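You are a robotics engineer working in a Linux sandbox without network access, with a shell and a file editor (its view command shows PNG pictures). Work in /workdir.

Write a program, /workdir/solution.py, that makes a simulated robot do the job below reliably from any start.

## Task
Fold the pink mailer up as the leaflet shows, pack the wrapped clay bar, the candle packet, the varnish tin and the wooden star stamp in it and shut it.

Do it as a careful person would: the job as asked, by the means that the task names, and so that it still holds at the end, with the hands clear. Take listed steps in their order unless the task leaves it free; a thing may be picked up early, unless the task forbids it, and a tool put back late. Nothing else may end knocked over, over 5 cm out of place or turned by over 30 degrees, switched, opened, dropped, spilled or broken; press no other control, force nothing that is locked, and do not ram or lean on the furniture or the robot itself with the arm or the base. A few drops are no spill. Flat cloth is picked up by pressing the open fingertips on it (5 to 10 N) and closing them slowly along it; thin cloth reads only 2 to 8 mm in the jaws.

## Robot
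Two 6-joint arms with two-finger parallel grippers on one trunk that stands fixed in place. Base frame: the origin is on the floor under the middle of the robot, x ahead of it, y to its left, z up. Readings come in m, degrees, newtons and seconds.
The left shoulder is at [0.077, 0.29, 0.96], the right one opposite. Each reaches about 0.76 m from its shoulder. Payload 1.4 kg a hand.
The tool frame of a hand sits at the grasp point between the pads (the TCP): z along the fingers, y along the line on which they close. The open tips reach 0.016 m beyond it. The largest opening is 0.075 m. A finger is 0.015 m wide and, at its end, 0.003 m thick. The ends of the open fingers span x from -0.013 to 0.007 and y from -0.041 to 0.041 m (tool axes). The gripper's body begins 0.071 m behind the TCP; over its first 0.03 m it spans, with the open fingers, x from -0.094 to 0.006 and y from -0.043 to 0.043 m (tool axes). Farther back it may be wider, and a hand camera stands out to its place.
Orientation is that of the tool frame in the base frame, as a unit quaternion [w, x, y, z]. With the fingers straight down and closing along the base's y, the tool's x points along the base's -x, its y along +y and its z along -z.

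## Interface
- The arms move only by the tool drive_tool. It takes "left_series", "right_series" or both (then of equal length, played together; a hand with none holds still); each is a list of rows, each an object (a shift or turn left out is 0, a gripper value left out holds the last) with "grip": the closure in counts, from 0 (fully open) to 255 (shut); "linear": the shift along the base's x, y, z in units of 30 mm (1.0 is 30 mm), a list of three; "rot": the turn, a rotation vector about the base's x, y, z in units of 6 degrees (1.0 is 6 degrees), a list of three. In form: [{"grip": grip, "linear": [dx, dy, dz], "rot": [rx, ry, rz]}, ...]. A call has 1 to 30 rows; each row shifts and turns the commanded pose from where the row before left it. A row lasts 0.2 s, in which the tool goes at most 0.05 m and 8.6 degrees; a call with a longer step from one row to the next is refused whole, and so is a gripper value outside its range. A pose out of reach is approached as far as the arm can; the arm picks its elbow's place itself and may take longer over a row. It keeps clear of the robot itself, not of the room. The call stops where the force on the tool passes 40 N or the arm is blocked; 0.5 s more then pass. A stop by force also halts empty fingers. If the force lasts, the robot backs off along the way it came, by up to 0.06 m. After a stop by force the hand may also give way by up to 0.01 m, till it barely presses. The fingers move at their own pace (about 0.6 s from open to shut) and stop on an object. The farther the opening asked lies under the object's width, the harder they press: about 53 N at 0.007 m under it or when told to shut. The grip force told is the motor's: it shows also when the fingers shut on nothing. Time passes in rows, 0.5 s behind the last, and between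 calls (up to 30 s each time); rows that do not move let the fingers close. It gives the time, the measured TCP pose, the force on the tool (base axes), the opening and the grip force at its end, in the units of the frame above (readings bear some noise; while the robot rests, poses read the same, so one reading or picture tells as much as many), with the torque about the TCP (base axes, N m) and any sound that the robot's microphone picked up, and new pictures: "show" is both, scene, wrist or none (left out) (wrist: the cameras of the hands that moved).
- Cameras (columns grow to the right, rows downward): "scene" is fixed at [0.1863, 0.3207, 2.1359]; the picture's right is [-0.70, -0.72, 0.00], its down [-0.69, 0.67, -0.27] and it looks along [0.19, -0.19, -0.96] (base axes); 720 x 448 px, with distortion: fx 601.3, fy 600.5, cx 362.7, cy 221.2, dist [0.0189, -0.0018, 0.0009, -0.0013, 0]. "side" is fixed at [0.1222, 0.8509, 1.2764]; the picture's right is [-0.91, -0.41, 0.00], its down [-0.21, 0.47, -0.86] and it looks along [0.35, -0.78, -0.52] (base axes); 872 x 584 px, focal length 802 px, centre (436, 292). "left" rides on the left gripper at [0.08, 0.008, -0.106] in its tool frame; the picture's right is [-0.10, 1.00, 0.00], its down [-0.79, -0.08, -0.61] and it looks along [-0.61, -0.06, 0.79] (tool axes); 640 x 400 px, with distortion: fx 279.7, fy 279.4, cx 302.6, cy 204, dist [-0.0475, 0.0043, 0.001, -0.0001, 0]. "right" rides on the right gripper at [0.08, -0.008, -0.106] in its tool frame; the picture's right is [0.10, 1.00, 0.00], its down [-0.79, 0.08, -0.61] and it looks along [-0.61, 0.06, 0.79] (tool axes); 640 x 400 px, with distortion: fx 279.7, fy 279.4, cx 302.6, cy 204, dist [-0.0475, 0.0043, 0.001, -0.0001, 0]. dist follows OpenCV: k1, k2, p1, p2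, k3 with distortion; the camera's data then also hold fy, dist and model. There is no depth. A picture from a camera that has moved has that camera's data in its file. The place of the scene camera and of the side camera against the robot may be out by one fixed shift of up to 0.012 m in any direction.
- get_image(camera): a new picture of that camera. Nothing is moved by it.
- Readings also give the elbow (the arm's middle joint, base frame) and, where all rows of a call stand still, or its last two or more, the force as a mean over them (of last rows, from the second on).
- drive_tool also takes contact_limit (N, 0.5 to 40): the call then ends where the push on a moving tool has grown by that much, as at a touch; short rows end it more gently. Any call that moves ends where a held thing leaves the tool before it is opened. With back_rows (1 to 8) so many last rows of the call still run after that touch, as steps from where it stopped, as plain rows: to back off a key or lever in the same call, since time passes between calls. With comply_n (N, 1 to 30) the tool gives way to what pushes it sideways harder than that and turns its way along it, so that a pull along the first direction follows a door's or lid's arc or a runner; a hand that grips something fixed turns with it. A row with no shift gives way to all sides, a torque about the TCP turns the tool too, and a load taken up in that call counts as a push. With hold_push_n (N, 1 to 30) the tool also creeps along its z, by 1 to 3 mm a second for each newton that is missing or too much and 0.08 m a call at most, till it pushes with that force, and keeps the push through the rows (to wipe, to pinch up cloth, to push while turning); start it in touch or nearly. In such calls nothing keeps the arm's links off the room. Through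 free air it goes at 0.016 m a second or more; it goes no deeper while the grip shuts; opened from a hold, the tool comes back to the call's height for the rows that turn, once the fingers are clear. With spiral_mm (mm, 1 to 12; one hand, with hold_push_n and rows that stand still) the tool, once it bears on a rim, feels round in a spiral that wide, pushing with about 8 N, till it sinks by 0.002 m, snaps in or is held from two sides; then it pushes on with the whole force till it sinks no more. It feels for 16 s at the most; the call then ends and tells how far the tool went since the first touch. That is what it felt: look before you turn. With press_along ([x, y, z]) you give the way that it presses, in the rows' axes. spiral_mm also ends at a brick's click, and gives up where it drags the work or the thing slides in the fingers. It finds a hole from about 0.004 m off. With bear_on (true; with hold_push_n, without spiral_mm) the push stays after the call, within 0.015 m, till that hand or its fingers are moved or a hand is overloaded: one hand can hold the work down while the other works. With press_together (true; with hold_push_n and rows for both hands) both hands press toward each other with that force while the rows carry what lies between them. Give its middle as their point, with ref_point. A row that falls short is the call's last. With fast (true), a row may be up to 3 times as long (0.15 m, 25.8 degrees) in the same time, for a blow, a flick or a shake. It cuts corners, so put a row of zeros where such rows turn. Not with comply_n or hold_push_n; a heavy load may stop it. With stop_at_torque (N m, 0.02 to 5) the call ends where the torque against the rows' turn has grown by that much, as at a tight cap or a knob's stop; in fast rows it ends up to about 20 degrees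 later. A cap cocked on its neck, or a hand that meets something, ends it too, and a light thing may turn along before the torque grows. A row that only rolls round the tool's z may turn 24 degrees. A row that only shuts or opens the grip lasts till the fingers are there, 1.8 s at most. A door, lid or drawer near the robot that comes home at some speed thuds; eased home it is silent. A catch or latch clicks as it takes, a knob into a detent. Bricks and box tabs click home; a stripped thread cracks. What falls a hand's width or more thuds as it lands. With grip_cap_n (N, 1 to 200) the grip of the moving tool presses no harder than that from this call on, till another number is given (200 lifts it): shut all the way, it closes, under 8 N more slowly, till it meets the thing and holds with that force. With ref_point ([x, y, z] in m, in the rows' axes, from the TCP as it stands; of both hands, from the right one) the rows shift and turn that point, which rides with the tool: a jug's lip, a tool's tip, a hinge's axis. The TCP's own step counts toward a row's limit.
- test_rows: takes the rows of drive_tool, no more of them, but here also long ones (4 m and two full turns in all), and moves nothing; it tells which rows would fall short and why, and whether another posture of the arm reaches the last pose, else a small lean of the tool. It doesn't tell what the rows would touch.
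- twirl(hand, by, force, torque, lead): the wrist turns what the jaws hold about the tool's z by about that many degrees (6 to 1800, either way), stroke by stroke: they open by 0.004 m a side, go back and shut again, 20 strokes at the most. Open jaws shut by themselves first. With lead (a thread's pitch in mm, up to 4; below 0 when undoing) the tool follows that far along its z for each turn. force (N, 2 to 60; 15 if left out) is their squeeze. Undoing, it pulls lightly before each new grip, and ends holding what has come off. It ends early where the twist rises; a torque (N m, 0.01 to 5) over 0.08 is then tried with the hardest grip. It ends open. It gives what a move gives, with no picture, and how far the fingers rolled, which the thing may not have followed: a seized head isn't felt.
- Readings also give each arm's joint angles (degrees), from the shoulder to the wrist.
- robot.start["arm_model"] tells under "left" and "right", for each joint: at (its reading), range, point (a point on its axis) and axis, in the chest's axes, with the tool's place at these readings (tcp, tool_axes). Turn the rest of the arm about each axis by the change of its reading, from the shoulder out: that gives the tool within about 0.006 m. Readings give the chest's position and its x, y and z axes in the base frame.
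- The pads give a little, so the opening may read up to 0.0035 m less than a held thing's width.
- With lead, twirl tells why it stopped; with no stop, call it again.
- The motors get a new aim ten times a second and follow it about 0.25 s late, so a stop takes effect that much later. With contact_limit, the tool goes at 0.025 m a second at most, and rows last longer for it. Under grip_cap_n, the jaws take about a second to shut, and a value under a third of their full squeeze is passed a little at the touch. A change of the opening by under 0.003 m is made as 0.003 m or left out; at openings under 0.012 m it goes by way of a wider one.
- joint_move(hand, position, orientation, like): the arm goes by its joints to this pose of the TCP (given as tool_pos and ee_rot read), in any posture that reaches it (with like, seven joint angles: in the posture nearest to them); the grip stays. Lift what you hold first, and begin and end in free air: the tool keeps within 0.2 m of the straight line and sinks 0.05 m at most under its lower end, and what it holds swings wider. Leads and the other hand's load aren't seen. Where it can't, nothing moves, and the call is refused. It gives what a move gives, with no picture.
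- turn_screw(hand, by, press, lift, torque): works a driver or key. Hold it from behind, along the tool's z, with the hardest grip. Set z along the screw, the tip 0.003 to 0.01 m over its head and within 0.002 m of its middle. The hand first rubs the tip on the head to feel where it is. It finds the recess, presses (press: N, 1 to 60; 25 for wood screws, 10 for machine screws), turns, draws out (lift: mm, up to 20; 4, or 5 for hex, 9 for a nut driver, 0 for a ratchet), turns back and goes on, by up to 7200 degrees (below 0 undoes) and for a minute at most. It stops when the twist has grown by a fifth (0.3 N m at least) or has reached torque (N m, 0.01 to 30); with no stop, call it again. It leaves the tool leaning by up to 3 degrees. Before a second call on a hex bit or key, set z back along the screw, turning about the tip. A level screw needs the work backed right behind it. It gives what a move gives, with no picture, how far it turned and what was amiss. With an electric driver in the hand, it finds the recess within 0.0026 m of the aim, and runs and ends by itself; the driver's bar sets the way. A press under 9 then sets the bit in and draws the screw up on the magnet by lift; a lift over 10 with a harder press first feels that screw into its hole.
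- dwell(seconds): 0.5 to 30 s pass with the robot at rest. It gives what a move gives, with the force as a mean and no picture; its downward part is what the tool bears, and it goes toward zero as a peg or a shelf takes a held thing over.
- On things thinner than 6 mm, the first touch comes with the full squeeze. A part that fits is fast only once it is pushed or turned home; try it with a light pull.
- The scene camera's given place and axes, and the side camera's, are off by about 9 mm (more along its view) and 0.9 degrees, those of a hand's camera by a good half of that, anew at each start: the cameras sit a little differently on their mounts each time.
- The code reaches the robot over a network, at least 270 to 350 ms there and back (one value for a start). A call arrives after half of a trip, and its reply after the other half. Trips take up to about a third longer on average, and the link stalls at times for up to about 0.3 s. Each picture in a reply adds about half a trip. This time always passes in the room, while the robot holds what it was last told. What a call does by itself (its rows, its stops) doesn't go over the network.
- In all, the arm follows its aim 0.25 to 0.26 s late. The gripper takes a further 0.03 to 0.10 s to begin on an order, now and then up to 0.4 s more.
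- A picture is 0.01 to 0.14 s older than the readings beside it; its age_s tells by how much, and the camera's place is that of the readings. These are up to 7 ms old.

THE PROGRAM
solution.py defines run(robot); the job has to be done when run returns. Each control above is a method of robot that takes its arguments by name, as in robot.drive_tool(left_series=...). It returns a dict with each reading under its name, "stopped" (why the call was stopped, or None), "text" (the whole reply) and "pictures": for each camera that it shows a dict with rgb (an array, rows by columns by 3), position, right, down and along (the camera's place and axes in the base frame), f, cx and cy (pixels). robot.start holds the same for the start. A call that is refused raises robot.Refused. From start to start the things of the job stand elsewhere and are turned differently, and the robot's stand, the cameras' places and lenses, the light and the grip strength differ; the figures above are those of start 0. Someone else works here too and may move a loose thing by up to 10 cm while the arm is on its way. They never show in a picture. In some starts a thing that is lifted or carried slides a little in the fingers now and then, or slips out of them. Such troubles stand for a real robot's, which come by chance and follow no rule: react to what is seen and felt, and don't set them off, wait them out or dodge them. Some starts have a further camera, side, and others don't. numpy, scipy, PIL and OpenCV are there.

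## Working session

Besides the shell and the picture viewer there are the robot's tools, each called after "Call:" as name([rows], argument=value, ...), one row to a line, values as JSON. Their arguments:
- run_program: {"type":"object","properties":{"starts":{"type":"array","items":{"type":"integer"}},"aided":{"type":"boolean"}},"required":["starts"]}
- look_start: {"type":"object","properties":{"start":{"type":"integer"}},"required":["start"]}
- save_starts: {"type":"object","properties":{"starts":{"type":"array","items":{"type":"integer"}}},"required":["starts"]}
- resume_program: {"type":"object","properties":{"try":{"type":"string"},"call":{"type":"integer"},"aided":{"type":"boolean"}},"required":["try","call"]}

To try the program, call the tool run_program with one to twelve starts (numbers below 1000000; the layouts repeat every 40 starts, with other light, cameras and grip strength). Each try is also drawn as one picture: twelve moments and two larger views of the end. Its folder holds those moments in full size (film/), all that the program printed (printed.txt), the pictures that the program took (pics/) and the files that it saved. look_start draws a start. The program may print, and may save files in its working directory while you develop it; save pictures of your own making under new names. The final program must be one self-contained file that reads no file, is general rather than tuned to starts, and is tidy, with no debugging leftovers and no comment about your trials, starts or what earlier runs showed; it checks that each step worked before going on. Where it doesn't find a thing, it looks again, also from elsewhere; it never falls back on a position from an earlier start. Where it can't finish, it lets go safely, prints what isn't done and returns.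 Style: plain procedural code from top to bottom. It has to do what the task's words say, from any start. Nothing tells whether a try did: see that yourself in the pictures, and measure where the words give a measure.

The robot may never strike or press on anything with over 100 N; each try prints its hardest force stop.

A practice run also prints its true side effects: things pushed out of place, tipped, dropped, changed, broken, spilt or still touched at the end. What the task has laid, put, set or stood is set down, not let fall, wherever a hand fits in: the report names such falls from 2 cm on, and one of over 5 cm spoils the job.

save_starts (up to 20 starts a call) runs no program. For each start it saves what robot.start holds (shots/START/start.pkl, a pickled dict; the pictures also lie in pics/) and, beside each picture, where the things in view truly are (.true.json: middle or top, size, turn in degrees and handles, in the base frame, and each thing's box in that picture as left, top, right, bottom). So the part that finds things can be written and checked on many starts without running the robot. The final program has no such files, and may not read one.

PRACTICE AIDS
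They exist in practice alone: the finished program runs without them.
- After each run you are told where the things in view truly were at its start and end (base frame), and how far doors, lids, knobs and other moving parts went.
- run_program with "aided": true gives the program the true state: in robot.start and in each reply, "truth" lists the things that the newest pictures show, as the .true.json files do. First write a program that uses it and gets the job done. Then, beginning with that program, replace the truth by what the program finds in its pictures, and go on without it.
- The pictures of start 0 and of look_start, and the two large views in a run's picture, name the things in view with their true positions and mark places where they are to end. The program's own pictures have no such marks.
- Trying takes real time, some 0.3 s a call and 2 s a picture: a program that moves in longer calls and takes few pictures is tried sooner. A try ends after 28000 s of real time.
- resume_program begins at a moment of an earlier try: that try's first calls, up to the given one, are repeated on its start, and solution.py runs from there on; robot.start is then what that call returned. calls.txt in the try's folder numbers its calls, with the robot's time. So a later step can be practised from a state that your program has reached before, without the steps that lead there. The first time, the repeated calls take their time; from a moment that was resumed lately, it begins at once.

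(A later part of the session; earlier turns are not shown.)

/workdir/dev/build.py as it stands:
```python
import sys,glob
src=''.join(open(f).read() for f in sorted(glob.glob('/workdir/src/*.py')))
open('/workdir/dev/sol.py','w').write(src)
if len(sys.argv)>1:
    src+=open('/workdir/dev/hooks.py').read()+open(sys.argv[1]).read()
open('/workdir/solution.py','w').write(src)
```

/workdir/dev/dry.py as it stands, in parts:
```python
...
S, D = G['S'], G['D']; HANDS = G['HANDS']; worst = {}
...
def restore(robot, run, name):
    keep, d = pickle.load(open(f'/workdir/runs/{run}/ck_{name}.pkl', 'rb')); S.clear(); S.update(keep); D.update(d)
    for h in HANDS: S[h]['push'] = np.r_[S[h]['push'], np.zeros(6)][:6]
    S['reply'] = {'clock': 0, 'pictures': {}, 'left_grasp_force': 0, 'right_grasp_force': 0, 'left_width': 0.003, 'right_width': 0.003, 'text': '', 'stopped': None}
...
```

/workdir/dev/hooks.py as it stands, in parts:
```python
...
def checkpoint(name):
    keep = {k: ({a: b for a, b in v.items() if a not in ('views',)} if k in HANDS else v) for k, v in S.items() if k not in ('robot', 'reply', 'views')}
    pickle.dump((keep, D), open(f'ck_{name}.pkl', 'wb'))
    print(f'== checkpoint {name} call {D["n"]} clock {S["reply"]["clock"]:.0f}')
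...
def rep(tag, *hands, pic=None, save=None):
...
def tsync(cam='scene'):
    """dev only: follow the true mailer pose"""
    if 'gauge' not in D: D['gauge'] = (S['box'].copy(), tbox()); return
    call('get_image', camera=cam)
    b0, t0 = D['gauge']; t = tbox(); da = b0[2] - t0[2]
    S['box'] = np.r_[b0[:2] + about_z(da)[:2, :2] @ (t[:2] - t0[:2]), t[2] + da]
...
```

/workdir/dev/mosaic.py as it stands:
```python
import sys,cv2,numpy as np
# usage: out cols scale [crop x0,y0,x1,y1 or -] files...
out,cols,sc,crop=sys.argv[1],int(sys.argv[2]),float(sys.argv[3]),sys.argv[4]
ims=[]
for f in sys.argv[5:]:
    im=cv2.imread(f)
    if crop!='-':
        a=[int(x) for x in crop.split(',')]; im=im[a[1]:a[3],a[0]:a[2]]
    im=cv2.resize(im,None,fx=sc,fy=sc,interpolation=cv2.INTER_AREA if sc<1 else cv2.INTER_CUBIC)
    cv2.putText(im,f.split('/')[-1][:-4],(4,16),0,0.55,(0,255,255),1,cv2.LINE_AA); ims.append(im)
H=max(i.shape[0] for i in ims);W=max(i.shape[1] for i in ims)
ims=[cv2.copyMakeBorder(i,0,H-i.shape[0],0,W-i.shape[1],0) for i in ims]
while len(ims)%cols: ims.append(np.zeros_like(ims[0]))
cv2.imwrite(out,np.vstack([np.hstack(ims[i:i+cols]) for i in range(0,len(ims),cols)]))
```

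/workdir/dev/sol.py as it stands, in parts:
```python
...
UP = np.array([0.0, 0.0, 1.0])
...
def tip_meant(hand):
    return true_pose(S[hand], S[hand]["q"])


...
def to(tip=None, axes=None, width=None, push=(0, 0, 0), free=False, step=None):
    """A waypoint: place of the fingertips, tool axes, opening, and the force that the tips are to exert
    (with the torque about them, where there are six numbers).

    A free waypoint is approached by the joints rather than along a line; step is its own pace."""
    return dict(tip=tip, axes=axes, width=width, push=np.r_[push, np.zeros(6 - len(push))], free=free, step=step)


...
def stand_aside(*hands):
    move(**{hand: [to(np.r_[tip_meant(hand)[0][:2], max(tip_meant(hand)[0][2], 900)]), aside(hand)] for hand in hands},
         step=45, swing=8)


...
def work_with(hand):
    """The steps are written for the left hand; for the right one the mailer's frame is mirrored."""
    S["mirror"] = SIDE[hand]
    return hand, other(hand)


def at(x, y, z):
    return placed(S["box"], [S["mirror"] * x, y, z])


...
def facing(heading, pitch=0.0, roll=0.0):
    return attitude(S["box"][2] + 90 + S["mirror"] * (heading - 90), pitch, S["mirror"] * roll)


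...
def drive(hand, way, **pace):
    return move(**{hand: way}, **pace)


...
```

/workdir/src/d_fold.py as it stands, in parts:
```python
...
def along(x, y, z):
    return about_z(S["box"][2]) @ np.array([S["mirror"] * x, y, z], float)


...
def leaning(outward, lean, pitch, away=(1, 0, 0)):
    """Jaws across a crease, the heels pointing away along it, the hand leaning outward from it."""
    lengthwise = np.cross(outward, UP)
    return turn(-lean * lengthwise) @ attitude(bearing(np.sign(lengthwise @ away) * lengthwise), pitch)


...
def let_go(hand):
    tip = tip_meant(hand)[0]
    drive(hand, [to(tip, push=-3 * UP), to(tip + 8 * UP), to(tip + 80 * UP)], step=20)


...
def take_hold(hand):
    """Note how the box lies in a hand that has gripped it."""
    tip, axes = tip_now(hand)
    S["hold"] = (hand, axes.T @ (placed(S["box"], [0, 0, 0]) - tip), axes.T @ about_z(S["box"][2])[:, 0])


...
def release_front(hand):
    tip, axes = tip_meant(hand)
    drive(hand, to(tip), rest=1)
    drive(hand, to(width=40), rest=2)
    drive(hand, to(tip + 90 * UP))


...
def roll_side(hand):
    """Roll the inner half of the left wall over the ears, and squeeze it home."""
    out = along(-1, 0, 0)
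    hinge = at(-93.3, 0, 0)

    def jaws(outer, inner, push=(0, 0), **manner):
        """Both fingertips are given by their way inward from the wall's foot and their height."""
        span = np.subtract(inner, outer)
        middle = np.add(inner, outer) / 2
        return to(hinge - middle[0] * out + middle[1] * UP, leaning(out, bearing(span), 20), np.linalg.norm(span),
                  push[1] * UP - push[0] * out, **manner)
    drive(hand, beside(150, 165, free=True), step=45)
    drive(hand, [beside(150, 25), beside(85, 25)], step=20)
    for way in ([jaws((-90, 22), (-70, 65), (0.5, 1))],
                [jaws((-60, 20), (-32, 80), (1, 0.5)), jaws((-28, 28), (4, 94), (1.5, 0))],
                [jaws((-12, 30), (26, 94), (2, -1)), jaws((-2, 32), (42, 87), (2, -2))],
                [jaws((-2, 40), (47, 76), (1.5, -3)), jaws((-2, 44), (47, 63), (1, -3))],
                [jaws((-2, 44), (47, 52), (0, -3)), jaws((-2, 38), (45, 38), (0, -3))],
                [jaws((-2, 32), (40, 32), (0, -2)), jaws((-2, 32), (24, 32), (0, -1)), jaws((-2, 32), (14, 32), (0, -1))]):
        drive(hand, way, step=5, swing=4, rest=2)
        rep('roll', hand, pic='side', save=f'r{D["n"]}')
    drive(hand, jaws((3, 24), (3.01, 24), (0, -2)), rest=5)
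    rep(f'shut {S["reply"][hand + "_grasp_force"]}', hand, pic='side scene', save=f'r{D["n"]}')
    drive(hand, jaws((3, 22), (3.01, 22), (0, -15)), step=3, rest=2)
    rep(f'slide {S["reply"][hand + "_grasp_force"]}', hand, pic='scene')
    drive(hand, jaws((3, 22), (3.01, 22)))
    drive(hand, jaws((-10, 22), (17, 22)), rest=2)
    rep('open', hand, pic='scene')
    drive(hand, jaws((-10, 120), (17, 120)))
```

Call:
resume_program(try="059_start13", call=229, aided=true)

```text
start 13: the program ran to its end; ended at 466 s after 26 calls; force stops 0; side effects: kit box left front ear is still touched; kit box left back ear is still touched; picture: runs/060_start13/film.png
truly, at the start (base frame, m): pink mailer middle [0.466, -0.103, 0.741], turned -84.0 degrees; wrapped clay bar middle [0.591, 0.197, 0.749], turned 14.0 degrees; pink mailer inside top [0.47, -0.103, 0.743], turned -84.0 degrees; candle packet middle [0.428, 0.214, 0.749], turned 76.0 degrees; varnish tin middle [0.506, -0.365, 0.749], turned 58.0 degrees; wooden star stamp middle [0.551, -0.446, 0.749], turned -12.0 degrees; pink mailer right front ear middle [0.393, -0.226, 0.741], turned to -0.0 degrees (shut 90.0, open 0.0); pink mailer front wall middle [0.381, -0.112, 0.741], turned to 0.0 degrees (shut 90.0, open 0.0); pink mailer right outer wall middle [0.478, -0.225, 0.741], turned to -0.0 degrees (shut 90.0, open 0.0); pink mailer right wall top middle [0.482, -0.258, 0.741], turned to 0.0 degrees (shut 90.0, open 0.0); pink mailer right inner wall middle [0.485, -0.29, 0.741], turned to 0.0 degrees (shut 90.0, open 0.0); pink mailer left front ear middle [0.37, 0.003, 0.741], turned to -0.0 degrees (shut 90.0, open 0.0); pink mailer right back ear middle [0.562,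 -0.209, 0.741], turned to 0.0 degrees (shut 90.0, open 0.0); pink mailer left wall top middle [0.45, 0.052, 0.741], turned to 0.0 degrees (shut 90.0, open 0.0); pink mailer left outer wall middle [0.454, 0.019, 0.741], turned to -0.0 degrees (shut 90.0, open 0.0); pink mailer left inner wall middle [0.447, 0.084, 0.741], turned to 0.0 degrees (shut 90.0, open 0.0)
truly, at the end (base frame, m): pink mailer middle [0.448, 0.016, 0.741], turned -84.0 degrees; wrapped clay bar middle [0.586, 0.223, 0.749], turned -13.0 degrees; pink mailer inside top [0.452, 0.017, 0.743], turned -84.0 degrees; candle packet middle [0.483, 0.25, 0.749], turned 118.0 degrees; varnish tin middle [0.506, -0.365, 0.749], turned 58.0 degrees; wooden star stamp middle [0.551, -0.446, 0.749], turned -12.0 degrees; pink mailer left outer wall middle [0.436, 0.133, 0.758], turned to 34.4 degrees (shut 90.0, open 0.0); pink mailer left front ear middle [0.407, 0.102, 0.771], turned to 91.2 degrees (shut 90.0, open 0.0); pink mailer left back ear middle [0.471, 0.109, 0.771], turned to 91.1 degrees (shut 90.0, open 0.0); pink mailer left wall top middle [0.433, 0.16, 0.777], turned to 1.1 degrees (shut 90.0, open 0.0); pink mailer right wall top middle [0.458, -0.074, 0.801], turned to 77.1 degrees (shut 90.0, open 0.0); pink mailer left inner wall middle [0.431, 0.186, 0.796], turned to 1.1 degrees (shut 90.0, open 0.0); pink mailer right inner wall middle [0.457, -0.07, 0.773], turned to 102.0 degrees (shut 90.0, open 0.0); pink mailer right lid wing middle [0.551, -0.077, 0.845], turned to 0.1 degrees (shut 90.0, open 0.0); pink mailer right outer wall middle [0.458, -0.077, 0.771], turned to 89.7 degrees (shut 90.0, open 0.0); pink mailer front wall middle [0.391, 0.01, 0.771], turned to 87.8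 degrees (shut 90.0, open 0.0)
truly, parts that move: pink mailer right front ear turns from 90 (shut) to 0 (open) degrees: -0 at the start, -0 to 94.4 on the way, 89.5 at the end; pink mailer front wall turns from 90 (shut) to 0 (open) degrees: 0 at the start, 0 to 87.8 on the way, 87.8 at the end; pink mailer right outer wall turns from 90 (shut) to 0 (open) degrees: -0 at the start, -0 to 90.4 on the way, 89.7 at the end; pink mailer right wall top turns from 90 (shut) to 0 (open) degrees: 0 at the start, 0 to 99.1 on the way, 77.1 at the end; pink mailer right inner wall turns from 90 (shut) to 0 (open) degrees: 0 at the start, 0 to 106.3 on the way, 102 at the end; pink mailer left front ear turns from 90 (shut) to 0 (open) degrees: -0 at the start, -0 to 95 on the way, 91.2 at the end; pink mailer right back ear turns from 90 (shut) to 0 (open) degrees: 0 at the start, 0 to 90.1 on the way, 89.5 at the end; pink mailer left wall top turns from 90 (shut) to 0 (open) degrees: 0 at the start, 0 to 1.4 on the way, 1.1 at the end
```

```bash
cd /workdir; cat runs/060*/out.txt | sed -E 's/ R\[[^]]*\]//g; s/ +/ /g'
```

```text
[234] roll |r [172.3 0.1 45.1] e[-1. 0.2 1.6] F[0 0 2] w47 | M[448. 15. -84.] z1 t0 LO=34 LFE=90 RI=1 LBE=90 RT=1 LT=1 RO=45 LI=1 RFE=94 RBE=85 F=87
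[236] roll |r [104.6 0.1 60.2] e[-0.7 0.2 -0.7] F[-3 1 -1] w73 | M[448. 15. -84.] z2 t0 LO=34 RT=5 LFE=90 LBE=90 RO=90 RI=4 RFE=94 LT=1 RBE=90 LI=1 F=88
[238] roll |r [73.5 1.7 59.1] e[ 0.2 1.8 -0.3] F[-3 0 -4] w70 | M[448. 15. -84.] z1 t0 RT=52 LO=34 RI=11 LFE=90 LBE=90 RO=90 RFE=94 RBE=90 LT=1 LI=1
[240] roll |r [69.2 -0.1 49.1] e[-1.6 0. -4.3] F[-2 1 -6] w53 | M[448. 16. -84.] z1 t0 RT=88 RI=9 LO=34 LFE=91 LBE=90 RO=90 RFE=94 RBE=90 LT=1 LI=1 F=88
[242] roll |r [69.9 0.6 35.7] e[-1.9 0.7 -2.2] F[ 0 -1 -3] w47 | M[448. 16. -84.] z1 t0 RI=26 RT=99 LO=34 RO=90 LFE=91 LBE=90 RFE=93 RBE=90 LT=1 LI=1 F=88
[244] roll |r [85.5 2.2 33.7] e[-1.8 2.3 1.8] F[ 0 1 -1] w18 | M[448. 16. -84.] z1 t0 RT=86 RI=78 RO=90 LO=34 LFE=91 RFE=92 LBE=91 RBE=90 LT=1 LI=1 F=88
[247] shut 36.4 |r [88.7 1.3 31.8] e[-1.7 1.5 7.8] F[ -2 4 -12] w9 | M[448. 16. -84.] z1 t0 RT=74 RI=106 RO=90 LO=34 LFE=91 RFE=90 LBE=91 RBE=90 LT=1 LI=1
[249] slide 36.9 |r [89.3 -2.1 27.4] e[-1.1 -2. 5.5] F[ -2 3 -25] w9 | M[448. 16. -84.] z1 t0 RT=74 RI=106 RO=90 LO=34 LFE=91 RFE=90 LBE=91 RBE=90 LT=1 LI=1
[252] open |r [88.5 0.4 19.1] e[-1.3 0.5 -2.9] F[-1 1 -4] w27 | M[448. 16. -84.] z1 t0 RO=90 RI=103 RFE=90 RT=76 LO=34 LFE=91 LBE=91 RBE=90 LT=1 LI=1
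[255] | M[448. 16. -84.] z1 t0 LO=34 LFE=91 LBE=91 LT=1 RT=77 LI=1 RI=102 RO=90 F=88 B=88
== checkpoint side call 255 clock 465
```

```bash
cd /workdir; ls runs/060_start13; tail -30 runs/060_start13/calls.txt | cut -c1-220; grep -i -l click runs/*/calls.txt runs/*/out.txt | head; python3 dev/mosaic.py tmp/m.png 2 1.3 250,160,650,440 runs/060_start13/r244_side.png runs/060_start13/E_side.png
```

```text
E_scene.png
E_side.png
calls.txt
ck_side.pkl
film
film.png
out.txt
pics
printed.txt
r233_side.png
r235_side.png
r237_side.png
r239_side.png
r241_side.png
r243_side.png
r245_scene.png
r245_side.png
solution.py
226 420.9 s drive_tool
227 422.4 s drive_tool
228 424.2 s drive_tool
229 424.5 s get_image
230 426.1 s drive_tool
231 430.2 s drive_tool
232 433.5 s drive_tool
233 435.5 s drive_tool
234 435.9 s get_image
235 440.4 s drive_tool
236 440.8 s get_image
237 443.6 s drive_tool
238 444.0 s get_image
239 447.1 s drive_tool
240 447.4 s get_image
241 450.1 s drive_tool
242 450.5 s get_image
243 453.2 s drive_tool
244 453.6 s get_image
245 455.9 s drive_tool
246 456.2 s get_image
247 456.8 s get_image
248 459.1 s drive_tool
249 459.4 s get_image
250 461.3 s drive_tool
251 462.8 s drive_tool
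252 463.1 s get_image
253 465.2 s drive_tool
254 465.5 s get_image
255 466.1 s get_image[ WARN:0@0.013] global loadsave.cpp:275 findDecoder imread_('runs/060_start13/r244_side.png'): can't open/read file: check file path/integrity
Traceback (most recent call last):
  File "/workdir/dev/mosaic.py", line 8, in <module>
    a=[int(x) for x in crop.split(',')]; im=im[a[1]:a[3],a[0]:a[2]]
                                            ~~^^^^^^^^^^^^^^^^^^^^^
TypeError: 'NoneType' object is not subscriptable
```

```bash
cd /workdir; python3 dev/mosaic.py tmp/m.png 2 1.6 300,170,660,420 runs/060_start13/r243_side.png runs/060_start13/E_side.png
```

```text
(no output)
```

View /workdir/tmp/m.png

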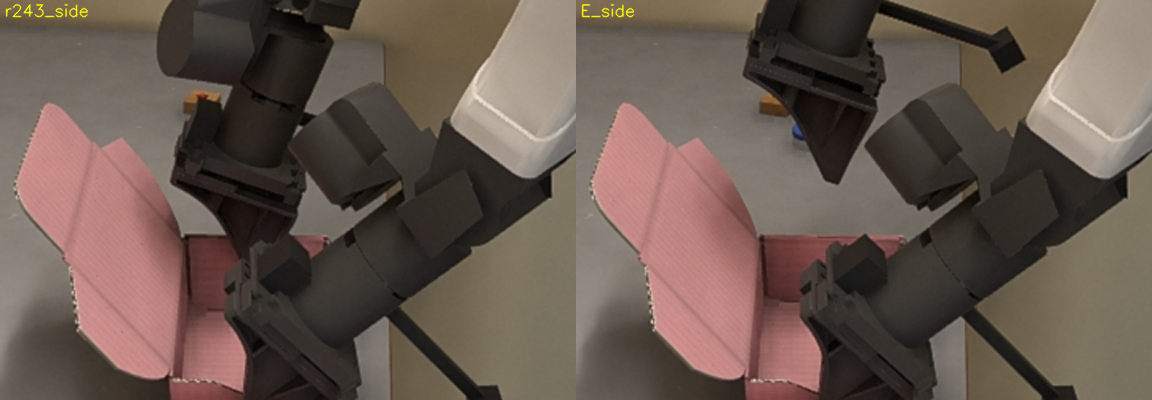

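```bash
cd /workdir
cat > dev/e3.py <<'E'
def run(robot):
    restore(robot,'060_start13','side')
    hand, holder = work_with('right')
    D['tolerant']=True
    axes = facing(0, 0, -22)
    print(axes)
    drive(hand, to(at(-89,0,110), axes, 0), rest=2)
    drive(hand, [to(at(-89,0,72)), to(at(-89,0,63), step=2)], rest=2)
    rep('over',hand,pic='side scene',save='a')
    for f in (4,8,14,20,26):
        drive(hand, to(at(-89,0,61), push=-f*UP), rest=2)
        print(S['reply']['text'].split('\n')[-3:])
        rep(f'{f}',hand,pic='scene')
    drive(hand, to(at(-89,0,62)), rest=1)
    drive(hand, to(at(-89,0,120)), rest=1)
    rep('',pic='side scene',save='E'); checkpoint('side')
E
export OMP_NUM_THREADS=1 OPENBLAS_NUM_THREADS=1; python3 dev/build.py dev/e3.py; python3 dev/dry.py
```

```text
unreachable [ 89.  -0. 110.] (array([ 32. ,  83.6,  -1.9, 115.2,  81.1, -60.2]), -90.0) from [31.8 31.7 86.8 40.  98.9 29.9]
FAIL GiveUp('a pose that the job needs is out of reach') ['run:1086', 'drive:711', 'move:241', '<genexpr>:241', 'leg_length:227', 'plan_leg:33', 'plan_leg:222']
rows None
```

```bash
cd /workdir; sed -i 's/facing(0, 0, -22)/facing(0, 0, 20)/' dev/e3.py; export OMP_NUM_THREADS=1 OPENBLAS_NUM_THREADS=1; python3 dev/build.py dev/e3.py; python3 dev/dry.py
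```

```text
rows 53
  arms run:1087 (20.3, '(17, 27)[array([-79., -54., 146.]), array([ -8., -69., 148.])]')
  arms run:1090 (18.2, '(17, 17)[array([-79., -54., 146.]), array([  9., -42., 162.])]')
  arms run:1093 (17.3, '(17, 27)[array([-79., -54., 146.]), array([-10., -65., 154.])]')
```

Call:
resume_program(try="060_start13", call=255, aided=true)

```text
start 13: the program ran to its end; ended at 490 s after 18 calls; force stops 0; side effects: kit box left front ear is still touched; kit box left back ear is still touched; picture: runs/061_start13/film.png
truly, at the start (base frame, m): pink mailer middle [0.466, -0.103, 0.741], turned -84.0 degrees; wrapped clay bar middle [0.591, 0.197, 0.749], turned 14.0 degrees; pink mailer inside top [0.47, -0.103, 0.743], turned -84.0 degrees; candle packet middle [0.428, 0.214, 0.749], turned 76.0 degrees; varnish tin middle [0.506, -0.365, 0.749], turned 58.0 degrees; wooden star stamp middle [0.551, -0.446, 0.749], turned -12.0 degrees; pink mailer right front ear middle [0.393, -0.226, 0.741], turned to -0.0 degrees (shut 90.0, open 0.0); pink mailer front wall middle [0.381, -0.112, 0.741], turned to 0.0 degrees (shut 90.0, open 0.0); pink mailer right outer wall middle [0.478, -0.225, 0.741], turned to -0.0 degrees (shut 90.0, open 0.0); pink mailer right wall top middle [0.482, -0.258, 0.741], turned to 0.0 degrees (shut 90.0, open 0.0); pink mailer right inner wall middle [0.485, -0.29, 0.741], turned to 0.0 degrees (shut 90.0, open 0.0); pink mailer left front ear middle [0.37, 0.003, 0.741], turned to -0.0 degrees (shut 90.0, open 0.0); pink mailer right back ear middle [0.562, -0.209, 0.741], turned to 0.0 degrees (shut 90.0, open 0.0); pink mailer left wall top middle [0.45, 0.052, 0.741], turned to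 0.0 degrees (shut 90.0, open 0.0); pink mailer left outer wall middle [0.454, 0.019, 0.741], turned to -0.0 degrees (shut 90.0, open 0.0); pink mailer left inner wall middle [0.447, 0.084, 0.741], turned to 0.0 degrees (shut 90.0, open 0.0)
truly, at the end (base frame, m): pink mailer middle [0.448, 0.016, 0.741], turned -84.0 degrees; wrapped clay bar middle [0.586, 0.223, 0.749], turned -13.0 degrees; pink mailer inside top [0.452, 0.017, 0.743], turned -84.0 degrees; candle packet middle [0.483, 0.25, 0.749], turned 118.0 degrees; varnish tin middle [0.506, -0.365, 0.749], turned 58.0 degrees; wooden star stamp middle [0.551, -0.446, 0.749], turned -12.0 degrees; pink mailer left outer wall middle [0.436, 0.133, 0.758], turned to 34.4 degrees (shut 90.0, open 0.0); pink mailer left front ear middle [0.407, 0.102, 0.771], turned to 91.3 degrees (shut 90.0, open 0.0); pink mailer left back ear middle [0.472, 0.108, 0.771], turned to 91.2 degrees (shut 90.0, open 0.0); pink mailer left wall top middle [0.434, 0.16, 0.777], turned to 1.0 degrees (shut 90.0, open 0.0); pink mailer right wall top middle [0.458, -0.074, 0.8], turned to 90.7 degrees (shut 90.0, open 0.0); pink mailer left inner wall middle [0.431, 0.186, 0.796], turned to 1.1 degrees (shut 90.0, open 0.0); pink mailer right lid wing middle [0.551, -0.077, 0.845], turned to 0.1 degrees (shut 90.0, open 0.0); pink mailer front wall middle [0.391, 0.01, 0.771], turned to 88.0 degrees (shut 90.0, open 0.0); pink mailer back wall middle [0.506, 0.022, 0.771], turned to 88.0 degrees (shut 90.0, open 0.0); pink mailer right inner wall middle [0.457, -0.07, 0.771], turned to 88.6 degrees (shut 90.0, open 0.0)
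truly, parts that move: pink mailer right front ear turns from 90 (shut) to 0 (open) degrees: -0 at the start, -0 to 94.3 on the way, 89.5 at the end; pink mailer front wall turns from 90 (shut) to 0 (open) degrees: 0 at the start, 0 to 88 on the way, 88 at the end; pink mailer right outer wall turns from 90 (shut) to 0 (open) degrees: -0 at the start, -0 to 90.4 on the way, 89.5 at the end; pink mailer right wall top turns from 90 (shut) to 0 (open) degrees: 0 at the start, 0 to 99.1 on the way, 90.7 at the end; pink mailer right inner wall turns from 90 (shut) to 0 (open) degrees: 0 at the start, 0 to 106.3 on the way, 88.6 at the end; pink mailer left front ear turns from 90 (shut) to 0 (open) degrees: -0 at the start, -0 to 91.3 on the way, 91.3 at the end; pink mailer right back ear turns from 90 (shut) to 0 (open) degrees: 0 at the start, 0 to 90.1 on the way, 89.5 at the end; pink mailer left wall top turns from 90 (shut) to 0 (open) degrees: 0 at the start, 0 to 1.1 on the way, 1 at the end
```

```bash
cd /workdir; cat runs/061*/out.txt | sed -E 's/ R\[[^]]*\]//g; s/ +/ /g' | cut -c1-260
```

```text
[[ 0.1 -0.9 0.3]
 [-1. -0.1 0. ]
 [ 0. -0.3 -0.9]]
 ! 257 drive_tool heard: click, click
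[259] over |r [88.6 1.9 64.6] e[-0.5 2. 1.7] F[-1 1 -1] w0 | M[448. 16. -84.] z1 t0 RT=80 LO=34 LFE=91 LBE=91 RI=99 RO=90 LT=1 RBE=90 LI=1
["right joints allow a turn about the tool's z of: [180.0, -60.0]", 'chest position: [-0.0001, -0.0, 0.9599]', 'chest axes: [[1.0, 0.0, 0.0004], [0.0, 1.0, 0.0], [-0.0004, 0.0, 1.0]]']
[261] 4 |r [88.3 1.8 62.9] e[-0.8 1.9 1.9] F[ 0 2 -6] w0 | M[448. 16. -84.] z1 t0 RT=80 LO=34 LFE=91 LBE=91 RI=99 RO=90 LT=1 RBE=90 LI=1
["right joints allow a turn about the tool's z of: [180.0, -60.0]", 'chest position: [-0.0001, -0.0, 0.9599]', 'chest axes: [[1.0, 0.0, 0.0004], [0.0, 1.0, 0.0], [-0.0004, 0.0, 1.0]]']
[263] 8 |r [88.3 1. 61.6] e[-0.7 1.1 0.7] F[ 0 1 -9] w0 | M[448. 16. -84.] z1 t0 RT=80 LO=34 LFE=91 LBE=91 RI=99 RO=90 LT=1 RBE=90 LI=1
["right joints allow a turn about the tool's z of: [180.0, -60.0]", 'chest position: [-0.0002, -0.0, 0.9599]', 'chest axes: [[1.0, 0.0, 0.0005], [0.0, 1.0, 0.0], [-0.0005, 0.0, 1.0]]']
[265] 14 |r [88.6 -0.5 58.9] e[-0.4 -0.4 -2.1] F[ 0 1 -15] w0 | M[448. 16. -84.] z1 t0 RT=88 LO=34 LFE=91 LBE=91 RI=92 RO=90 LT=1 RBE=90 LI=1
["right joints allow a turn about the tool's z of: [180.0, -60.0]", 'chest position: [-0.0003, -0.0, 0.9599]', 'chest axes: [[1.0, 0.0, 0.0005], [0.0, 1.0, 0.0], [-0.0005, 0.0, 1.0]]']
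[267] 20 |r [88.2 -1.9 56.9] e[-0.8 -1.8 -4.1] F[ 0 1 -20] w0 | M[448. 16. -84.] z1 t0 RT=92 LO=34 LFE=91 LBE=91 RI=89 RO=90 LT=1 RBE=90 LI=1
["right joints allow a turn about the tool's z of: [180.0, -60.0]", 'chest position: [-0.0003, -0.0, 0.9599]', 'chest axes: [[1.0, 0.0, 0.0006], [0.0, 1.0, 0.0], [-0.0006, 0.0, 1.0]]']
[269] 26 |r [89.9 -5.1 50.6] e[ 0.8 -5. -10.3] F[ 1 0 -25] w0 | M[448. 16. -84.] z1 t0 RT=92 LO=34 LFE=91 LBE=91 RI=89 RO=90 LT=1 RBE=90 LI=1
[273] | M[448. 16. -84.] z1 t0 LO=34 LFE=91 LBE=91 LT=1 RT=91 LI=1 F=88 B=88 RI=89
== checkpoint side call 273 clock 488
```

```bash
cd /workdir
cat src/b_see.py src/c_survey.py src/a_shape.py
```

```text
# ---------------------------------------------------------------- cameras

def view_of(name, picture):
    """A picture with its lens, and the best known place and axes of its camera."""
    view = dict(name=name, rgb=picture["rgb"].astype(np.float32), lens=np.array(picture.get("dist", [0.0] * 5)),
                focus=np.array([picture["f"], picture.get("fy", picture["f"])]),
                centre=np.array([picture["cx"], picture["cy"]]))
    if name in HANDS:
        view["q"] = read_joints(name)
        view["pose"] = camera_pose(S[name], view["q"])
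    else:
        view["pose"] = S.get(name + " pose") or (
            np.array(picture["position"]) * 1000, square_up(np.c_[picture["right"], picture["down"], picture["along"]]))
    smooth = cv2.GaussianBlur(view["rgb"], (0, 0), 0.7)
    view["pink"], view["grey"] = smooth[..., 0] - smooth[..., 1], smooth.mean(2)
    return view


def look(name):
    return view_of(name, call("get_image", camera=name)["pictures"][name])


def project(view, points, pose=None):
    place, axes = pose or view["pose"]
    c = (np.asarray(points, float) - place) @ axes
    depth = np.maximum(c[..., 2], 1.0)
    x, y = c[..., 0] / depth, c[..., 1] / depth
    k1, k2, p1, p2 = view["lens"][:4]
    r = np.minimum(x * x + y * y, 4.0)
    k = 1 + k1 * r + k2 * r * r
    return np.stack([x * k + 2 * p1 * x * y + p2 * (r + 2 * x * x),
                     y * k + p1 * (r + 2 * y * y) + 2 * p2 * x * y], -1) * view["focus"] + view["centre"]


def sample(image, pixels, outside=0.0):
    pixels = np.asarray(pixels, np.float32)
    return cv2.remap(image, pixels[..., 0], pixels[..., 1], cv2.INTER_LINEAR, borderValue=(outside,) * 3)


def fit(errors, x, rounds=3, soft=1.0, plain=0):
    """Least squares that ignores outliers, except among the last `plain` errors; gives x and its covariance."""
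    x = np.array(x, float)
    for _ in range(rounds):
        now = errors(x)
        slopes = np.array([errors(x + 0.01 * e) - now for e in np.eye(len(x))]).T / 0.01
        step = np.zeros(len(x))
        for widen in (4, 2, 1, 1):
            weight = 1 / np.sqrt(1 + ((now + slopes @ step) / soft / widen) ** 2)
            weight[len(now) - plain:] = 1
            weighted = slopes * weight[:, None]
            normal = weighted.T @ weighted + 1e-9 * np.eye(len(x))
            step = -np.linalg.solve(normal, weighted.T @ (now * weight))
        x += step
    return x, np.linalg.inv(normal)


# ---------------------------------------------------------------- the flat blank

HALF_OUTLINE = np.array([
    (0, -104.5), (7, -107.5), (10.5, -115.2), (91, -115.2), (92, -113.3), (117.8, -111.4), (143.3, -97.5),
    (143.3, -63), (139.5, -58.7), (153.5, -57.9), (153.5, -54.3), (217, -50.8), (217, -41), (219.7, -38.5),
    (219.7, -20.5), (217, -18), (217, 18), (219.7, 20.5), (219.7, 38.5), (217, 41), (217, 50.8), (153.5, 54.3),
    (153.5, 57.9), (139.5, 58.7), (143.3, 63), (143.3, 97.5), (117.8, 111.4), (92, 113.3), (86, 117),
    (98.7, 122.6), (109.5, 131.2), (117.5, 140.2), (124.3, 149.3), (133, 164), (133, 200.7), (84, 217.5),
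    (83, 224), (78.5, 226), (78.5, 254), (76.5, 262.5), (72, 269.8), (65, 275.2), (56, 277.4), (0, 277.4)])
OUTLINE = np.vstack([HALF_OUTLINE, (HALF_OUTLINE * [-1, 1])[-2:0:-1]])


def along_edges(corners, gap=4.0):
    """Points along the longer sides of an anticlockwise polygon, and the outward normal at each."""
    points, normals = [], []
    for a, b in zip(corners, np.roll(corners, -1, 0)):
        length = np.linalg.norm(b - a)
        if length >= 7:
            count, way = max(1, int((length - 3) / gap)), (b - a) / length
            points += [a + way * (1.5 + (i + 0.5) * (length - 3) / count) for i in range(count)]
            normals += [(way[1], -way[0])] * count
    return np.array(points), np.array(normals)


def placed(box, points):
    """From the mailer's frame to the robot's; box is its x, y and turn."""
    return np.asarray(points, float) @ about_z(box[2]).T + [box[0], box[1], TABLE]


def blank_edges(box):
    points, normals = along_edges(OUTLINE)
    rim = np.c_[points, np.full(len(points), CARD)]
    outward = np.c_[normals, np.zeros(len(points))]
    return placed(box, rim), outward @ about_z(box[2]).T, np.cross(outward, UP) @ about_z(box[2]).T


def find_edges(view, edges, pose, reach):
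    """For each point of an outline, the nearest step from pink to not pink across it."""
    points, outward, along = edges
    pixels = project(view, points, pose)
    way = project(view, points + along, pose) - pixels
    across = np.c_[way[:, 1], -way[:, 0]] / (np.linalg.norm(way, axis=1)[:, None] + 1e-9)
    across *= np.sign((across * (project(view, points + outward, pose) - pixels)).sum(1))[:, None]
    offsets = np.arange(-reach - 4, reach + 4.01, 0.5)
    line = pixels[:, None] + offsets[None, :, None] * across[:, None]
    pink, grey = sample(view["pink"], line), sample(view["grey"], line)
    drop = pink[:, 6:-10] - pink[:, 10:-6]
    clean = (pink[:, 2:-14] > 20) & (pink[:, 14:-2] < 0.55 * pink[:, 2:-14]) & (grey[:, 16:] > 0.42 * grey[:, :-16])
    offsets = offsets[8:-8]
    score = np.where(clean, drop, 0) * (1 - 0.3 * np.abs(offsets) / reach)
    best, rows = np.clip(score.argmax(1), 1, len(offsets) - 2), np.arange(len(points))
    a, b, c = drop[rows, best - 1], drop[rows, best], drop[rows, best + 1]
    found = pixels + (offsets[best] + 0.5 * np.clip(0.5 * (a - c) / np.minimum(a - 2 * b + c, -1e-3), -1, 1))[:, None] * across
    ahead = (points - pose[0]) @ pose[1]
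    good = (score[rows, best] > 7) & (np.hypot(ahead[:, 0], ahead[:, 1]) < 1.6 * ahead[:, 2])
    good &= ((found > 4) & (found < np.array(view["pink"].shape[::-1]) - 5)).all(1)
    return good, found[good], across[good]


def fit_camera(view, box, reaches, spread):
    """Turn and shift a camera till the blank's outline fits its picture; gives the pose and the edges met."""
    edges, (place, axes), x = blank_edges(box), view["pose"], np.zeros(6)
    for reach in reaches:
        good, found, across = find_edges(view, edges, (place + x[3:], turn(x[:3]) @ axes), reach)
        if good.sum() < 30:
            return None

        def errors(x):
            missed = project(view, edges[0][good], (place + x[3:], turn(x[:3]) @ axes)) - found
            return np.r_[(missed * across).sum(1), x / spread * reach / 2]
        x = fit(errors, x, 1, max(0.4, reach / 6), 6)[0]
    close = np.abs(errors(x)[:-6]) < 1
    if close.sum() < max(60, 0.7 * len(close)):
        return None
    return (place + x[3:], turn(x[:3]) @ axes), (np.nonzero(good)[0][close], found[close], across[close])


def from_above(view, image, gap, height, outside=0.0):
    """The table as a map: rows run along x and columns along y."""
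    xs, ys = np.arange(-50, 1000, gap), np.arange(-800, 800, gap)
    grid = np.stack(np.meshgrid(xs, ys, [TABLE + height], indexing="ij"), -1)[:, :, 0]
    return sample(image, project(view, grid), outside), xs, ys


def pinkness(view):
    """1 on the mailer's colour, -1 on the table and its like, 0 on what may hide either."""
    red, green, blue = np.moveaxis(cv2.GaussianBlur(view["rgb"], (0, 0), 1.0) + 1, 2, 0)
    pink = (red > 1.22 * green) & (red > 70) & (blue > 0.8 * green) & (blue < 0.95 * red)
    return np.where(pink, 1.0, np.where((red > 75) & (red < 1.17 * green) & (red < 215), -1.0, 0.0)).astype(np.float32)


def search_blank(view, gap=6.0):
    """The best match of the flat blank anywhere on the table: its pose, and the share of it that is seen."""
    chart, xs, ys = from_above(view, pinkness(view), gap, CARD)
    half = int(300 / gap)
    chart = cv2.copyMakeBorder(chart, half, half, half, half, cv2.BORDER_CONSTANT)
    best = (-1.0, None)
    for angle in range(-180, 180, 5):
        shape = np.zeros((2 * half + 1, 2 * half + 1), np.float32)
        corners = (OUTLINE @ about_z(angle)[:2, :2].T / gap + half)[:, ::-1]
        cv2.fillPoly(shape, [np.round(corners * 8).astype(np.int32)], 1.0, shift=3)
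        match = cv2.matchTemplate(chart, shape, cv2.TM_CCORR) / shape.sum()
        i, j = np.unravel_index(match.argmax(), match.shape)
        best = max(best, (match[i, j], (xs[i], ys[j], angle)))
    return np.array(best[1], float), best[0]


def fit_blank(views, box, reaches=(12, 8, 5, 3, 2)):
    """Shift and turn the flat blank till its outline fits the pictures; None where it does not."""
    rim = blank_edges((0, 0, 0))[0] - [0, 0, TABLE]
    for reach in reaches:
        met = [(view, *find_edges(view, blank_edges(box), view["pose"], reach)) for view in views]
        if sum(good.sum() for _, good, _, _ in met) < 40:
            return None

        def errors(x):
            return np.concatenate([((project(view, placed(x, rim[good])) - found) * across).sum(1)
                                   for view, good, found, across in met])
        box = fit(errors, box, 1, max(0.5, reach / 6))[0]
    return box if (np.abs(errors(box)) < 2).mean() > 0.6 else None


# ---------------------------------------------------------------- calibration

FINGER_CORNERS = np.array([[6.3, -39.0, 15.8], [6.3, 39.0, 15.8]])


def find_fingertip(grey, guess):
    """The peak of the dark finger near a pixel."""
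    left, top = int(guess[0]) - 40, int(guess[1]) - 45
    patch = cv2.resize(grey[top:top + 95, left:left + 80], None, fx=4, fy=4)
    dark, light = np.percentile(patch, 6), np.percentile(patch, 65)
    count, labels, stats, _ = cv2.connectedComponentsWithStats((patch < (dark + light) / 2).astype(np.uint8))
    if count < 2 or light < 1.5 * dark:
        return None
    finger = 1 + np.argmax(stats[1:, cv2.CC_STAT_AREA])
    peak = stats[finger, cv2.CC_STAT_TOP]
    columns = np.nonzero(labels[peak + 4:peak + 12] == finger)[1]
    if peak < 2 or not 3 < len(columns) / 32 < 12:
        return None
    return np.array([left + (columns.mean() + 0.5) / 4 - 0.5, top + (peak + 1) / 4 - 0.5])


def mounted(arm, cal):
    return arm["mount"][0] + cal[15:18], turn(cal[12:15]) @ arm["mount"][1]


def find_fingertips(hand, views):
    """The open fingertips' pixels; the brightest of several pictures has a clean background."""
    grey = np.max([view["grey"] for view in views], 0)
    tips = [find_fingertip(grey, guess) for guess in project(views[0], FINGER_CORNERS, S[hand]["mount"])]
    return None if tips[0] is None or tips[1] is None else np.array(tips)


def calibrate(sightings, fingertips, box):
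    """Fit both arms' errors and the blank's pose to the edges that the hands' cameras met."""
    rim = blank_edges((0, 0, 0))[0] - [0, 0, TABLE]

    def errors(x):
        parts, cals = [], dict(zip(HANDS, (x[:18], x[18:36])))
        for view, (index, found, across) in sightings:
            pose = camera_pose(S[view["name"]], view["q"], cals[view["name"]])
            missed = ((project(view, placed(x[36:], rim[index]), pose) - found) * across).sum(1)
            parts.append(missed * np.sqrt(12 / len(index)))
        for hand, (view, pixels) in fingertips.items():
            parts.append((project(view, FINGER_CORNERS, mounted(S[hand], cals[hand])) - pixels).ravel() / 0.4)
        return np.concatenate(parts + [x[:18] / CAL_SPREAD, x[18:36] / CAL_SPREAD])
    x = fit(errors, np.r_[S["left"]["cal"], S["right"]["cal"], box], 3, 2.0, 36 + 4 * len(fingertips))[0]
    S["left"]["cal"], S["right"]["cal"] = x[:18], x[18:36]
    return x[36:]


# ---------------------------------------------------------------- getting to know the room

SIDE = {"left": 1, "right": -1}
# For the left hand: heading off the arm's own, pitch, roll, and the camera's distance from what it looks at.
SURVEY = [(95, -22, -12, 300), (55, 8, 10, 240), (15, 28, -20, 210), (-10, 15, 22, 200),
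          (-30, 40, 0, 200), (-65, 20, 20, 210), (-100, -15, 12, 260)]


def bearing(v):
    return np.degrees(np.arctan2(v[1], v[0]))


def aside(hand):
    return to(np.array([260.0, 470.0 * SIDE[hand], 980.0]), attitude(-10 * SIDE[hand], 15), free=True)


def stand_aside(*hands):
    move(**{hand: [to(np.r_[tip_meant(hand)[0][:2], max(tip_meant(hand)[0][2], 900)]), aside(hand)] for hand in hands},
         step=45, swing=8)


def viewpoint(hand, target, heading, pitch, roll, distance):
    """A waypoint from which the hand's camera sees the target, or None."""
    arm = S[hand]
    axes = attitude(bearing(target - arm["point"][0]) + heading * SIDE[hand], pitch, roll * SIDE[hand])
    tip = target - distance * axes @ arm["mount"][1][:, 2] - axes @ (arm["mount"][0] - TIP)
    tip[2] = max(tip[2], TABLE + 55)
    tip[0] += max(0, 260 - (tip + axes @ (arm["mount"][0] - TIP))[0])
    for inward in (0, 40, 80):
        nearer = tip + inward * unit(np.r_[arm["point"][0][:2] - tip[:2], 0])
        if joints_for(arm, nearer, axes)[1] > 6:
            return to(nearer, axes, OPEN, free=True)
    return None


def glance(hand, way, **pace):
    """Move a hand and take its camera's picture there."""
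    move(**{hand: way}, rest=2, show="wrist", **pace)
    learn_friction(hand)
    return view_of(hand, S["reply"]["pictures"][hand]) if hand in S["reply"]["pictures"] else look(hand)


def survey(box):
    """Look at the flat blank from many sides with each hand, to learn its pose and the arms' errors."""
    sightings, fingertips = [], {}
    for hand in HANDS:
        views = []
        for stance in SURVEY:
            way = viewpoint(hand, placed(box, [0, 40, 0]), *stance)
            if way is None:
                continue
            views.append(glance(hand, way, step=45, swing=8))
            known = sum(view["name"] == hand for view, _ in sightings)
            spread = np.array([2, 2, 2, 6, 6, 6]) if known > 1 else np.array([5, 5, 5, 20, 20, 20])
            seen = fit_camera(views[-1], box, (30, 20, 12, 6, 3, 3), spread)
            if seen is None and not known:
                guess = search_blank(views[-1])[0]
                seen = fit_camera(views[-1], guess, (30, 20, 12, 6, 3, 3), spread)
                box = guess if seen else box
            if seen:
                sightings.append((views[-1], seen[1]))
                box = calibrate(sightings, fingertips, box)
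        pixels = find_fingertips(hand, views)
        if pixels is not None:
            fingertips[hand] = (views[0], pixels)
            box = calibrate(sightings, fingertips, box)
        S[hand]["views"] = views
        print(hand, len(views), sum(view["name"] == hand for view, _ in sightings), pixels is not None, box, S[hand]["cal"])
        stand_aside(hand)
    return box


# ---------------------------------------------------------------- the room that an arm takes up

def beads(start, end, first, last, count):
    """A row of balls, each as place and radius."""
    return np.linspace([*start, first], [*end, last], count)


# In the tool's axes, from the fingertips: the gripper with its camera, and one finger at the middle.
GRIPPER = np.vstack([beads((-44, 0, -182), (-44, 0, -120), 32, 32, 3), beads((-5, 0, -150), (80, 0, -126), 9, 18, 4)]
                    + [beads((x, -30, -102), (x, 30, -102), 17, 17, 3) for x in (-80, -44, -8)])
FINGER = np.vstack([beads((0, 2, -5), (-4, 10, -72), 5, 12, 6), beads((-22, 4, -30), (-84, 9, -76), 6, 11, 5)])


def balls(arm, q, width, cal=None):
    """The arm as balls: upper arm, forearm, wrist, gripper and fingers."""
    place, axes, p, lines = chain(arm, q)
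    forearm = unit(p[3] - p[2])
    bend = p[2] + 72 * turn(-42 * lines[2]) @ forearm
    out = np.sign(lines[4] @ (p[4] - p[5])) * lines[4]
    hand = np.vstack([GRIPPER, FINGER + [0, width / 2, 0, 0], FINGER * [1, -1, 1, 1] - [0, width / 2, 0, 0]])
    hand[:, :3] = place + (hand[:, :3] + TIP) @ axes.T
    return np.vstack([beads(p[1], p[2], 42, 42, 6), beads(bend, p[3], 40, 34, 7),
                      beads(p[3], p[4] - 40 * out, 34, 34, 3), beads(p[4] + 10 * out, p[4] + 28 * out, 36, 36, 2), hand])


def gap_between(a, b):
    return np.linalg.norm(a[:, None, :3] - b[None, :, :3], axis=2) - a[:, None, 3] - b[None, :, 3]
```

```bash
cd /workdir
python3 - <<'E'
s=open('src/d_fold.py').read()
i=s.index("    drive(hand, jaws((3, 24), (3.01, 24), (0, -2)), rest=5)")
s=s[:i]+'''    drive(hand, jaws((3, 24), (3.01, 24), (0, -2)), rest=5)
    rep(f'shut {S["reply"][hand + "_grasp_force"]}', hand, pic='scene')
    drive(hand, jaws((-10, 28), (17, 28)), rest=1)
    drive(hand, jaws((-10, 95), (17, 95)))


def seat_wall(hand):
    """Press on the top of the rolled wall, so that its tabs go home."""
    drive(hand, to(at(-89, 0, 90), facing(0, 0, 20), 0))
    drive(hand, [to(at(-89, 0, 70)), to(at(-89, 0, 63), step=2), to(at(-89, 0, 61), push=-20 * UP)], rest=2)
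    rep('seat', hand, pic='side scene', save='seat')


def release_clamp(hand):
    tip = tip_meant(hand)[0]
    drive(hand, to(tip), rest=1)
    drive(hand, to(width=30), rest=2)
    drive(hand, to(tip + 145 * UP))
'''
open('src/d_fold.py','w').write(s)
E
cat > dev/e3.py <<'E'
def run(robot):
    restore(robot,'061_start13','side')
    hand, holder = work_with('right')
    seat_wall(hand)
    hand, holder = work_with('left')
    release_clamp(hand); tsync()
    rep('free',pic='side scene',save='a')
    roll_side(hand)
    seat_wall(hand)
    let_go(holder); let_go(hand)
    stand_aside('left','right'); tsync()
    rep('',pic='side scene',save='E'); checkpoint('walls')
E
export OMP_NUM_THREADS=1 OPENBLAS_NUM_THREADS=1; python3 dev/build.py dev/e3.py; python3 dev/dry.py
```

```text
rows 178
  arms run:1093>seat_wall:1001 (23.4, '(17, 44)[array([-79., -54., 146.]), array([-11., -39., 154.])]')
  arms run:1093>seat_wall:1002 (19.1, '(17, 17)[array([-79., -54., 146.]), array([  7., -40., 170.])]')
  arms run:1095>release_clamp:1008 (6.2, '(17, 17)[array([-69., -42., 185.]), array([  7., -40., 170.])]')
  arms run:1095>release_clamp:1009 (7.4, '(17, 17)[array([-67., -38., 198.]), array([  7., -40., 170.])]')
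  arms run:1098>seat_wall:1001 (-22.4, '(25, 17)[array([-20., -44., 183.]), array([  7., -40., 170.])]')
  arms run:1098>seat_wall:1002 (-30.6, '(17, 17)[array([-25., -15., 166.]), array([  7., -40., 170.])]')
  arms run:1099>let_go:759 (-44.9, '(17, 17)[array([-13.,  -2., 340.]), array([ -6., -22., 356.])]')
  arms run:1100>stand_aside:608 (-44.4, '(17, 17)[array([-13.,  -3., 359.]), array([ -5., -23., 376.])]')
```

```bash
cd /workdir; cat >> src/d_fold.py <<'E'


def hold_by_side(hand):
    axes = leaning(along(-1, 0, 0), 0, 20)
    drive(hand, [to(at(-90, 0, 95), axes, 36, free=True), to(at(-90, 0, 35))])
    drive(hand, to(width=0), rest=3)
    drive(hand, to(push=-12 * UP), rest=1)
    take_hold(hand)
E
cat > dev/e3.py <<'E'
def run(robot):
    restore(robot,'061_start13','side')
    hand, holder = work_with('right')
    hold_by_side(hand)
    hand, holder = work_with('left')
    release_clamp(hand); tsync()
    rep('free',pic='side scene',save='a')
    roll_side(hand)
    release_front(holder); stand_aside(holder)
    seat_wall(hand)
    let_go(hand)
    stand_aside(hand); tsync()
    rep('',pic='side scene',save='E'); checkpoint('walls')
E
export OMP_NUM_THREADS=1 OPENBLAS_NUM_THREADS=1; python3 dev/build.py dev/e3.py; python3 dev/dry.py
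```

```text
rows 202
```

Call:
resume_program(try="061_start13", call=273, aided=true)

```text
start 13: the program ran to its end; ended at 561 s after 40 calls; force stops 0; side effects: none; picture: runs/062_start13/film.png
truly, at the start (base frame, m): pink mailer middle [0.466, -0.103, 0.741], turned -84.0 degrees; wrapped clay bar middle [0.591, 0.197, 0.749], turned 14.0 degrees; pink mailer inside top [0.47, -0.103, 0.743], turned -84.0 degrees; candle packet middle [0.428, 0.214, 0.749], turned 76.0 degrees; varnish tin middle [0.506, -0.365, 0.749], turned 58.0 degrees; wooden star stamp middle [0.551, -0.446, 0.749], turned -12.0 degrees; pink mailer right front ear middle [0.393, -0.226, 0.741], turned to -0.0 degrees (shut 90.0, open 0.0); pink mailer front wall middle [0.381, -0.112, 0.741], turned to 0.0 degrees (shut 90.0, open 0.0); pink mailer right outer wall middle [0.478, -0.225, 0.741], turned to -0.0 degrees (shut 90.0, open 0.0); pink mailer right wall top middle [0.482, -0.258, 0.741], turned to 0.0 degrees (shut 90.0, open 0.0); pink mailer right inner wall middle [0.485, -0.29, 0.741], turned to 0.0 degrees (shut 90.0, open 0.0); pink mailer left front ear middle [0.37, 0.003, 0.741], turned to -0.0 degrees (shut 90.0, open 0.0); pink mailer right back ear middle [0.562, -0.209, 0.741], turned to 0.0 degrees (shut 90.0, open 0.0); pink mailer left wall top middle [0.45, 0.052, 0.741], turned to 0.0 degrees (shut 90.0, open 0.0); pink mailer left outer wall middle [0.454, 0.019, 0.741], turned to -0.0 degrees (shut 90.0, open 0.0); pink mailer left inner wall middle [0.447, 0.084, 0.741], turned to 0.0 degrees (shut 90.0, open 0.0)
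truly, at the end (base frame, m): pink mailer middle [0.449, 0.015, 0.741], turned -84.0 degrees; wrapped clay bar middle [0.586, 0.223, 0.749], turned -13.0 degrees; pink mailer inside top [0.453, 0.016, 0.743], turned -84.0 degrees; candle packet middle [0.483, 0.25, 0.749], turned 118.0 degrees; varnish tin middle [0.506, -0.365, 0.749], turned 58.0 degrees; wooden star stamp middle [0.551, -0.446, 0.749], turned -12.0 degrees; roller hand crank middle [0.544, 0.638, 0.761], turned -82.0 degrees; pink mailer left wall top middle [0.436, 0.145, 0.79], turned to 54.9 degrees (shut 90.0, open 0.0); pink mailer left inner wall middle [0.439, 0.118, 0.805], turned to 51.5 degrees (shut 90.0, open 0.0)
truly, parts that move: pink mailer right front ear turns from 90 (shut) to 0 (open) degrees: -0 at the start, -0 to 89.6 on the way, 89.5 at the end; pink mailer front wall turns from 90 (shut) to 0 (open) degrees: 0 at the start, 0 to 88.2 on the way, 88.2 at the end; pink mailer right outer wall turns from 90 (shut) to 0 (open) degrees: -0 at the start, -0 to 90 on the way, 89.5 at the end; pink mailer right wall top turns from 90 (shut) to 0 (open) degrees: 0 at the start, 0 to 91.8 on the way, 90.4 at the end; pink mailer right inner wall turns from 90 (shut) to 0 (open) degrees: 0 at the start, 0 to 102 on the way, 88.9 at the end; pink mailer left front ear turns from 90 (shut) to 0 (open) degrees: -0 at the start, -0 to 91.3 on the way, 90.4 at the end; pink mailer right back ear turns from 90 (shut) to 0 (open) degrees: 0 at the start, 0 to 89.6 on the way, 89.5 at the end; pink mailer left wall top turns from 90 (shut) to 0 (open) degrees: 0 at the start, 0 to 99.5 on the way, 54.9 at the end
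```

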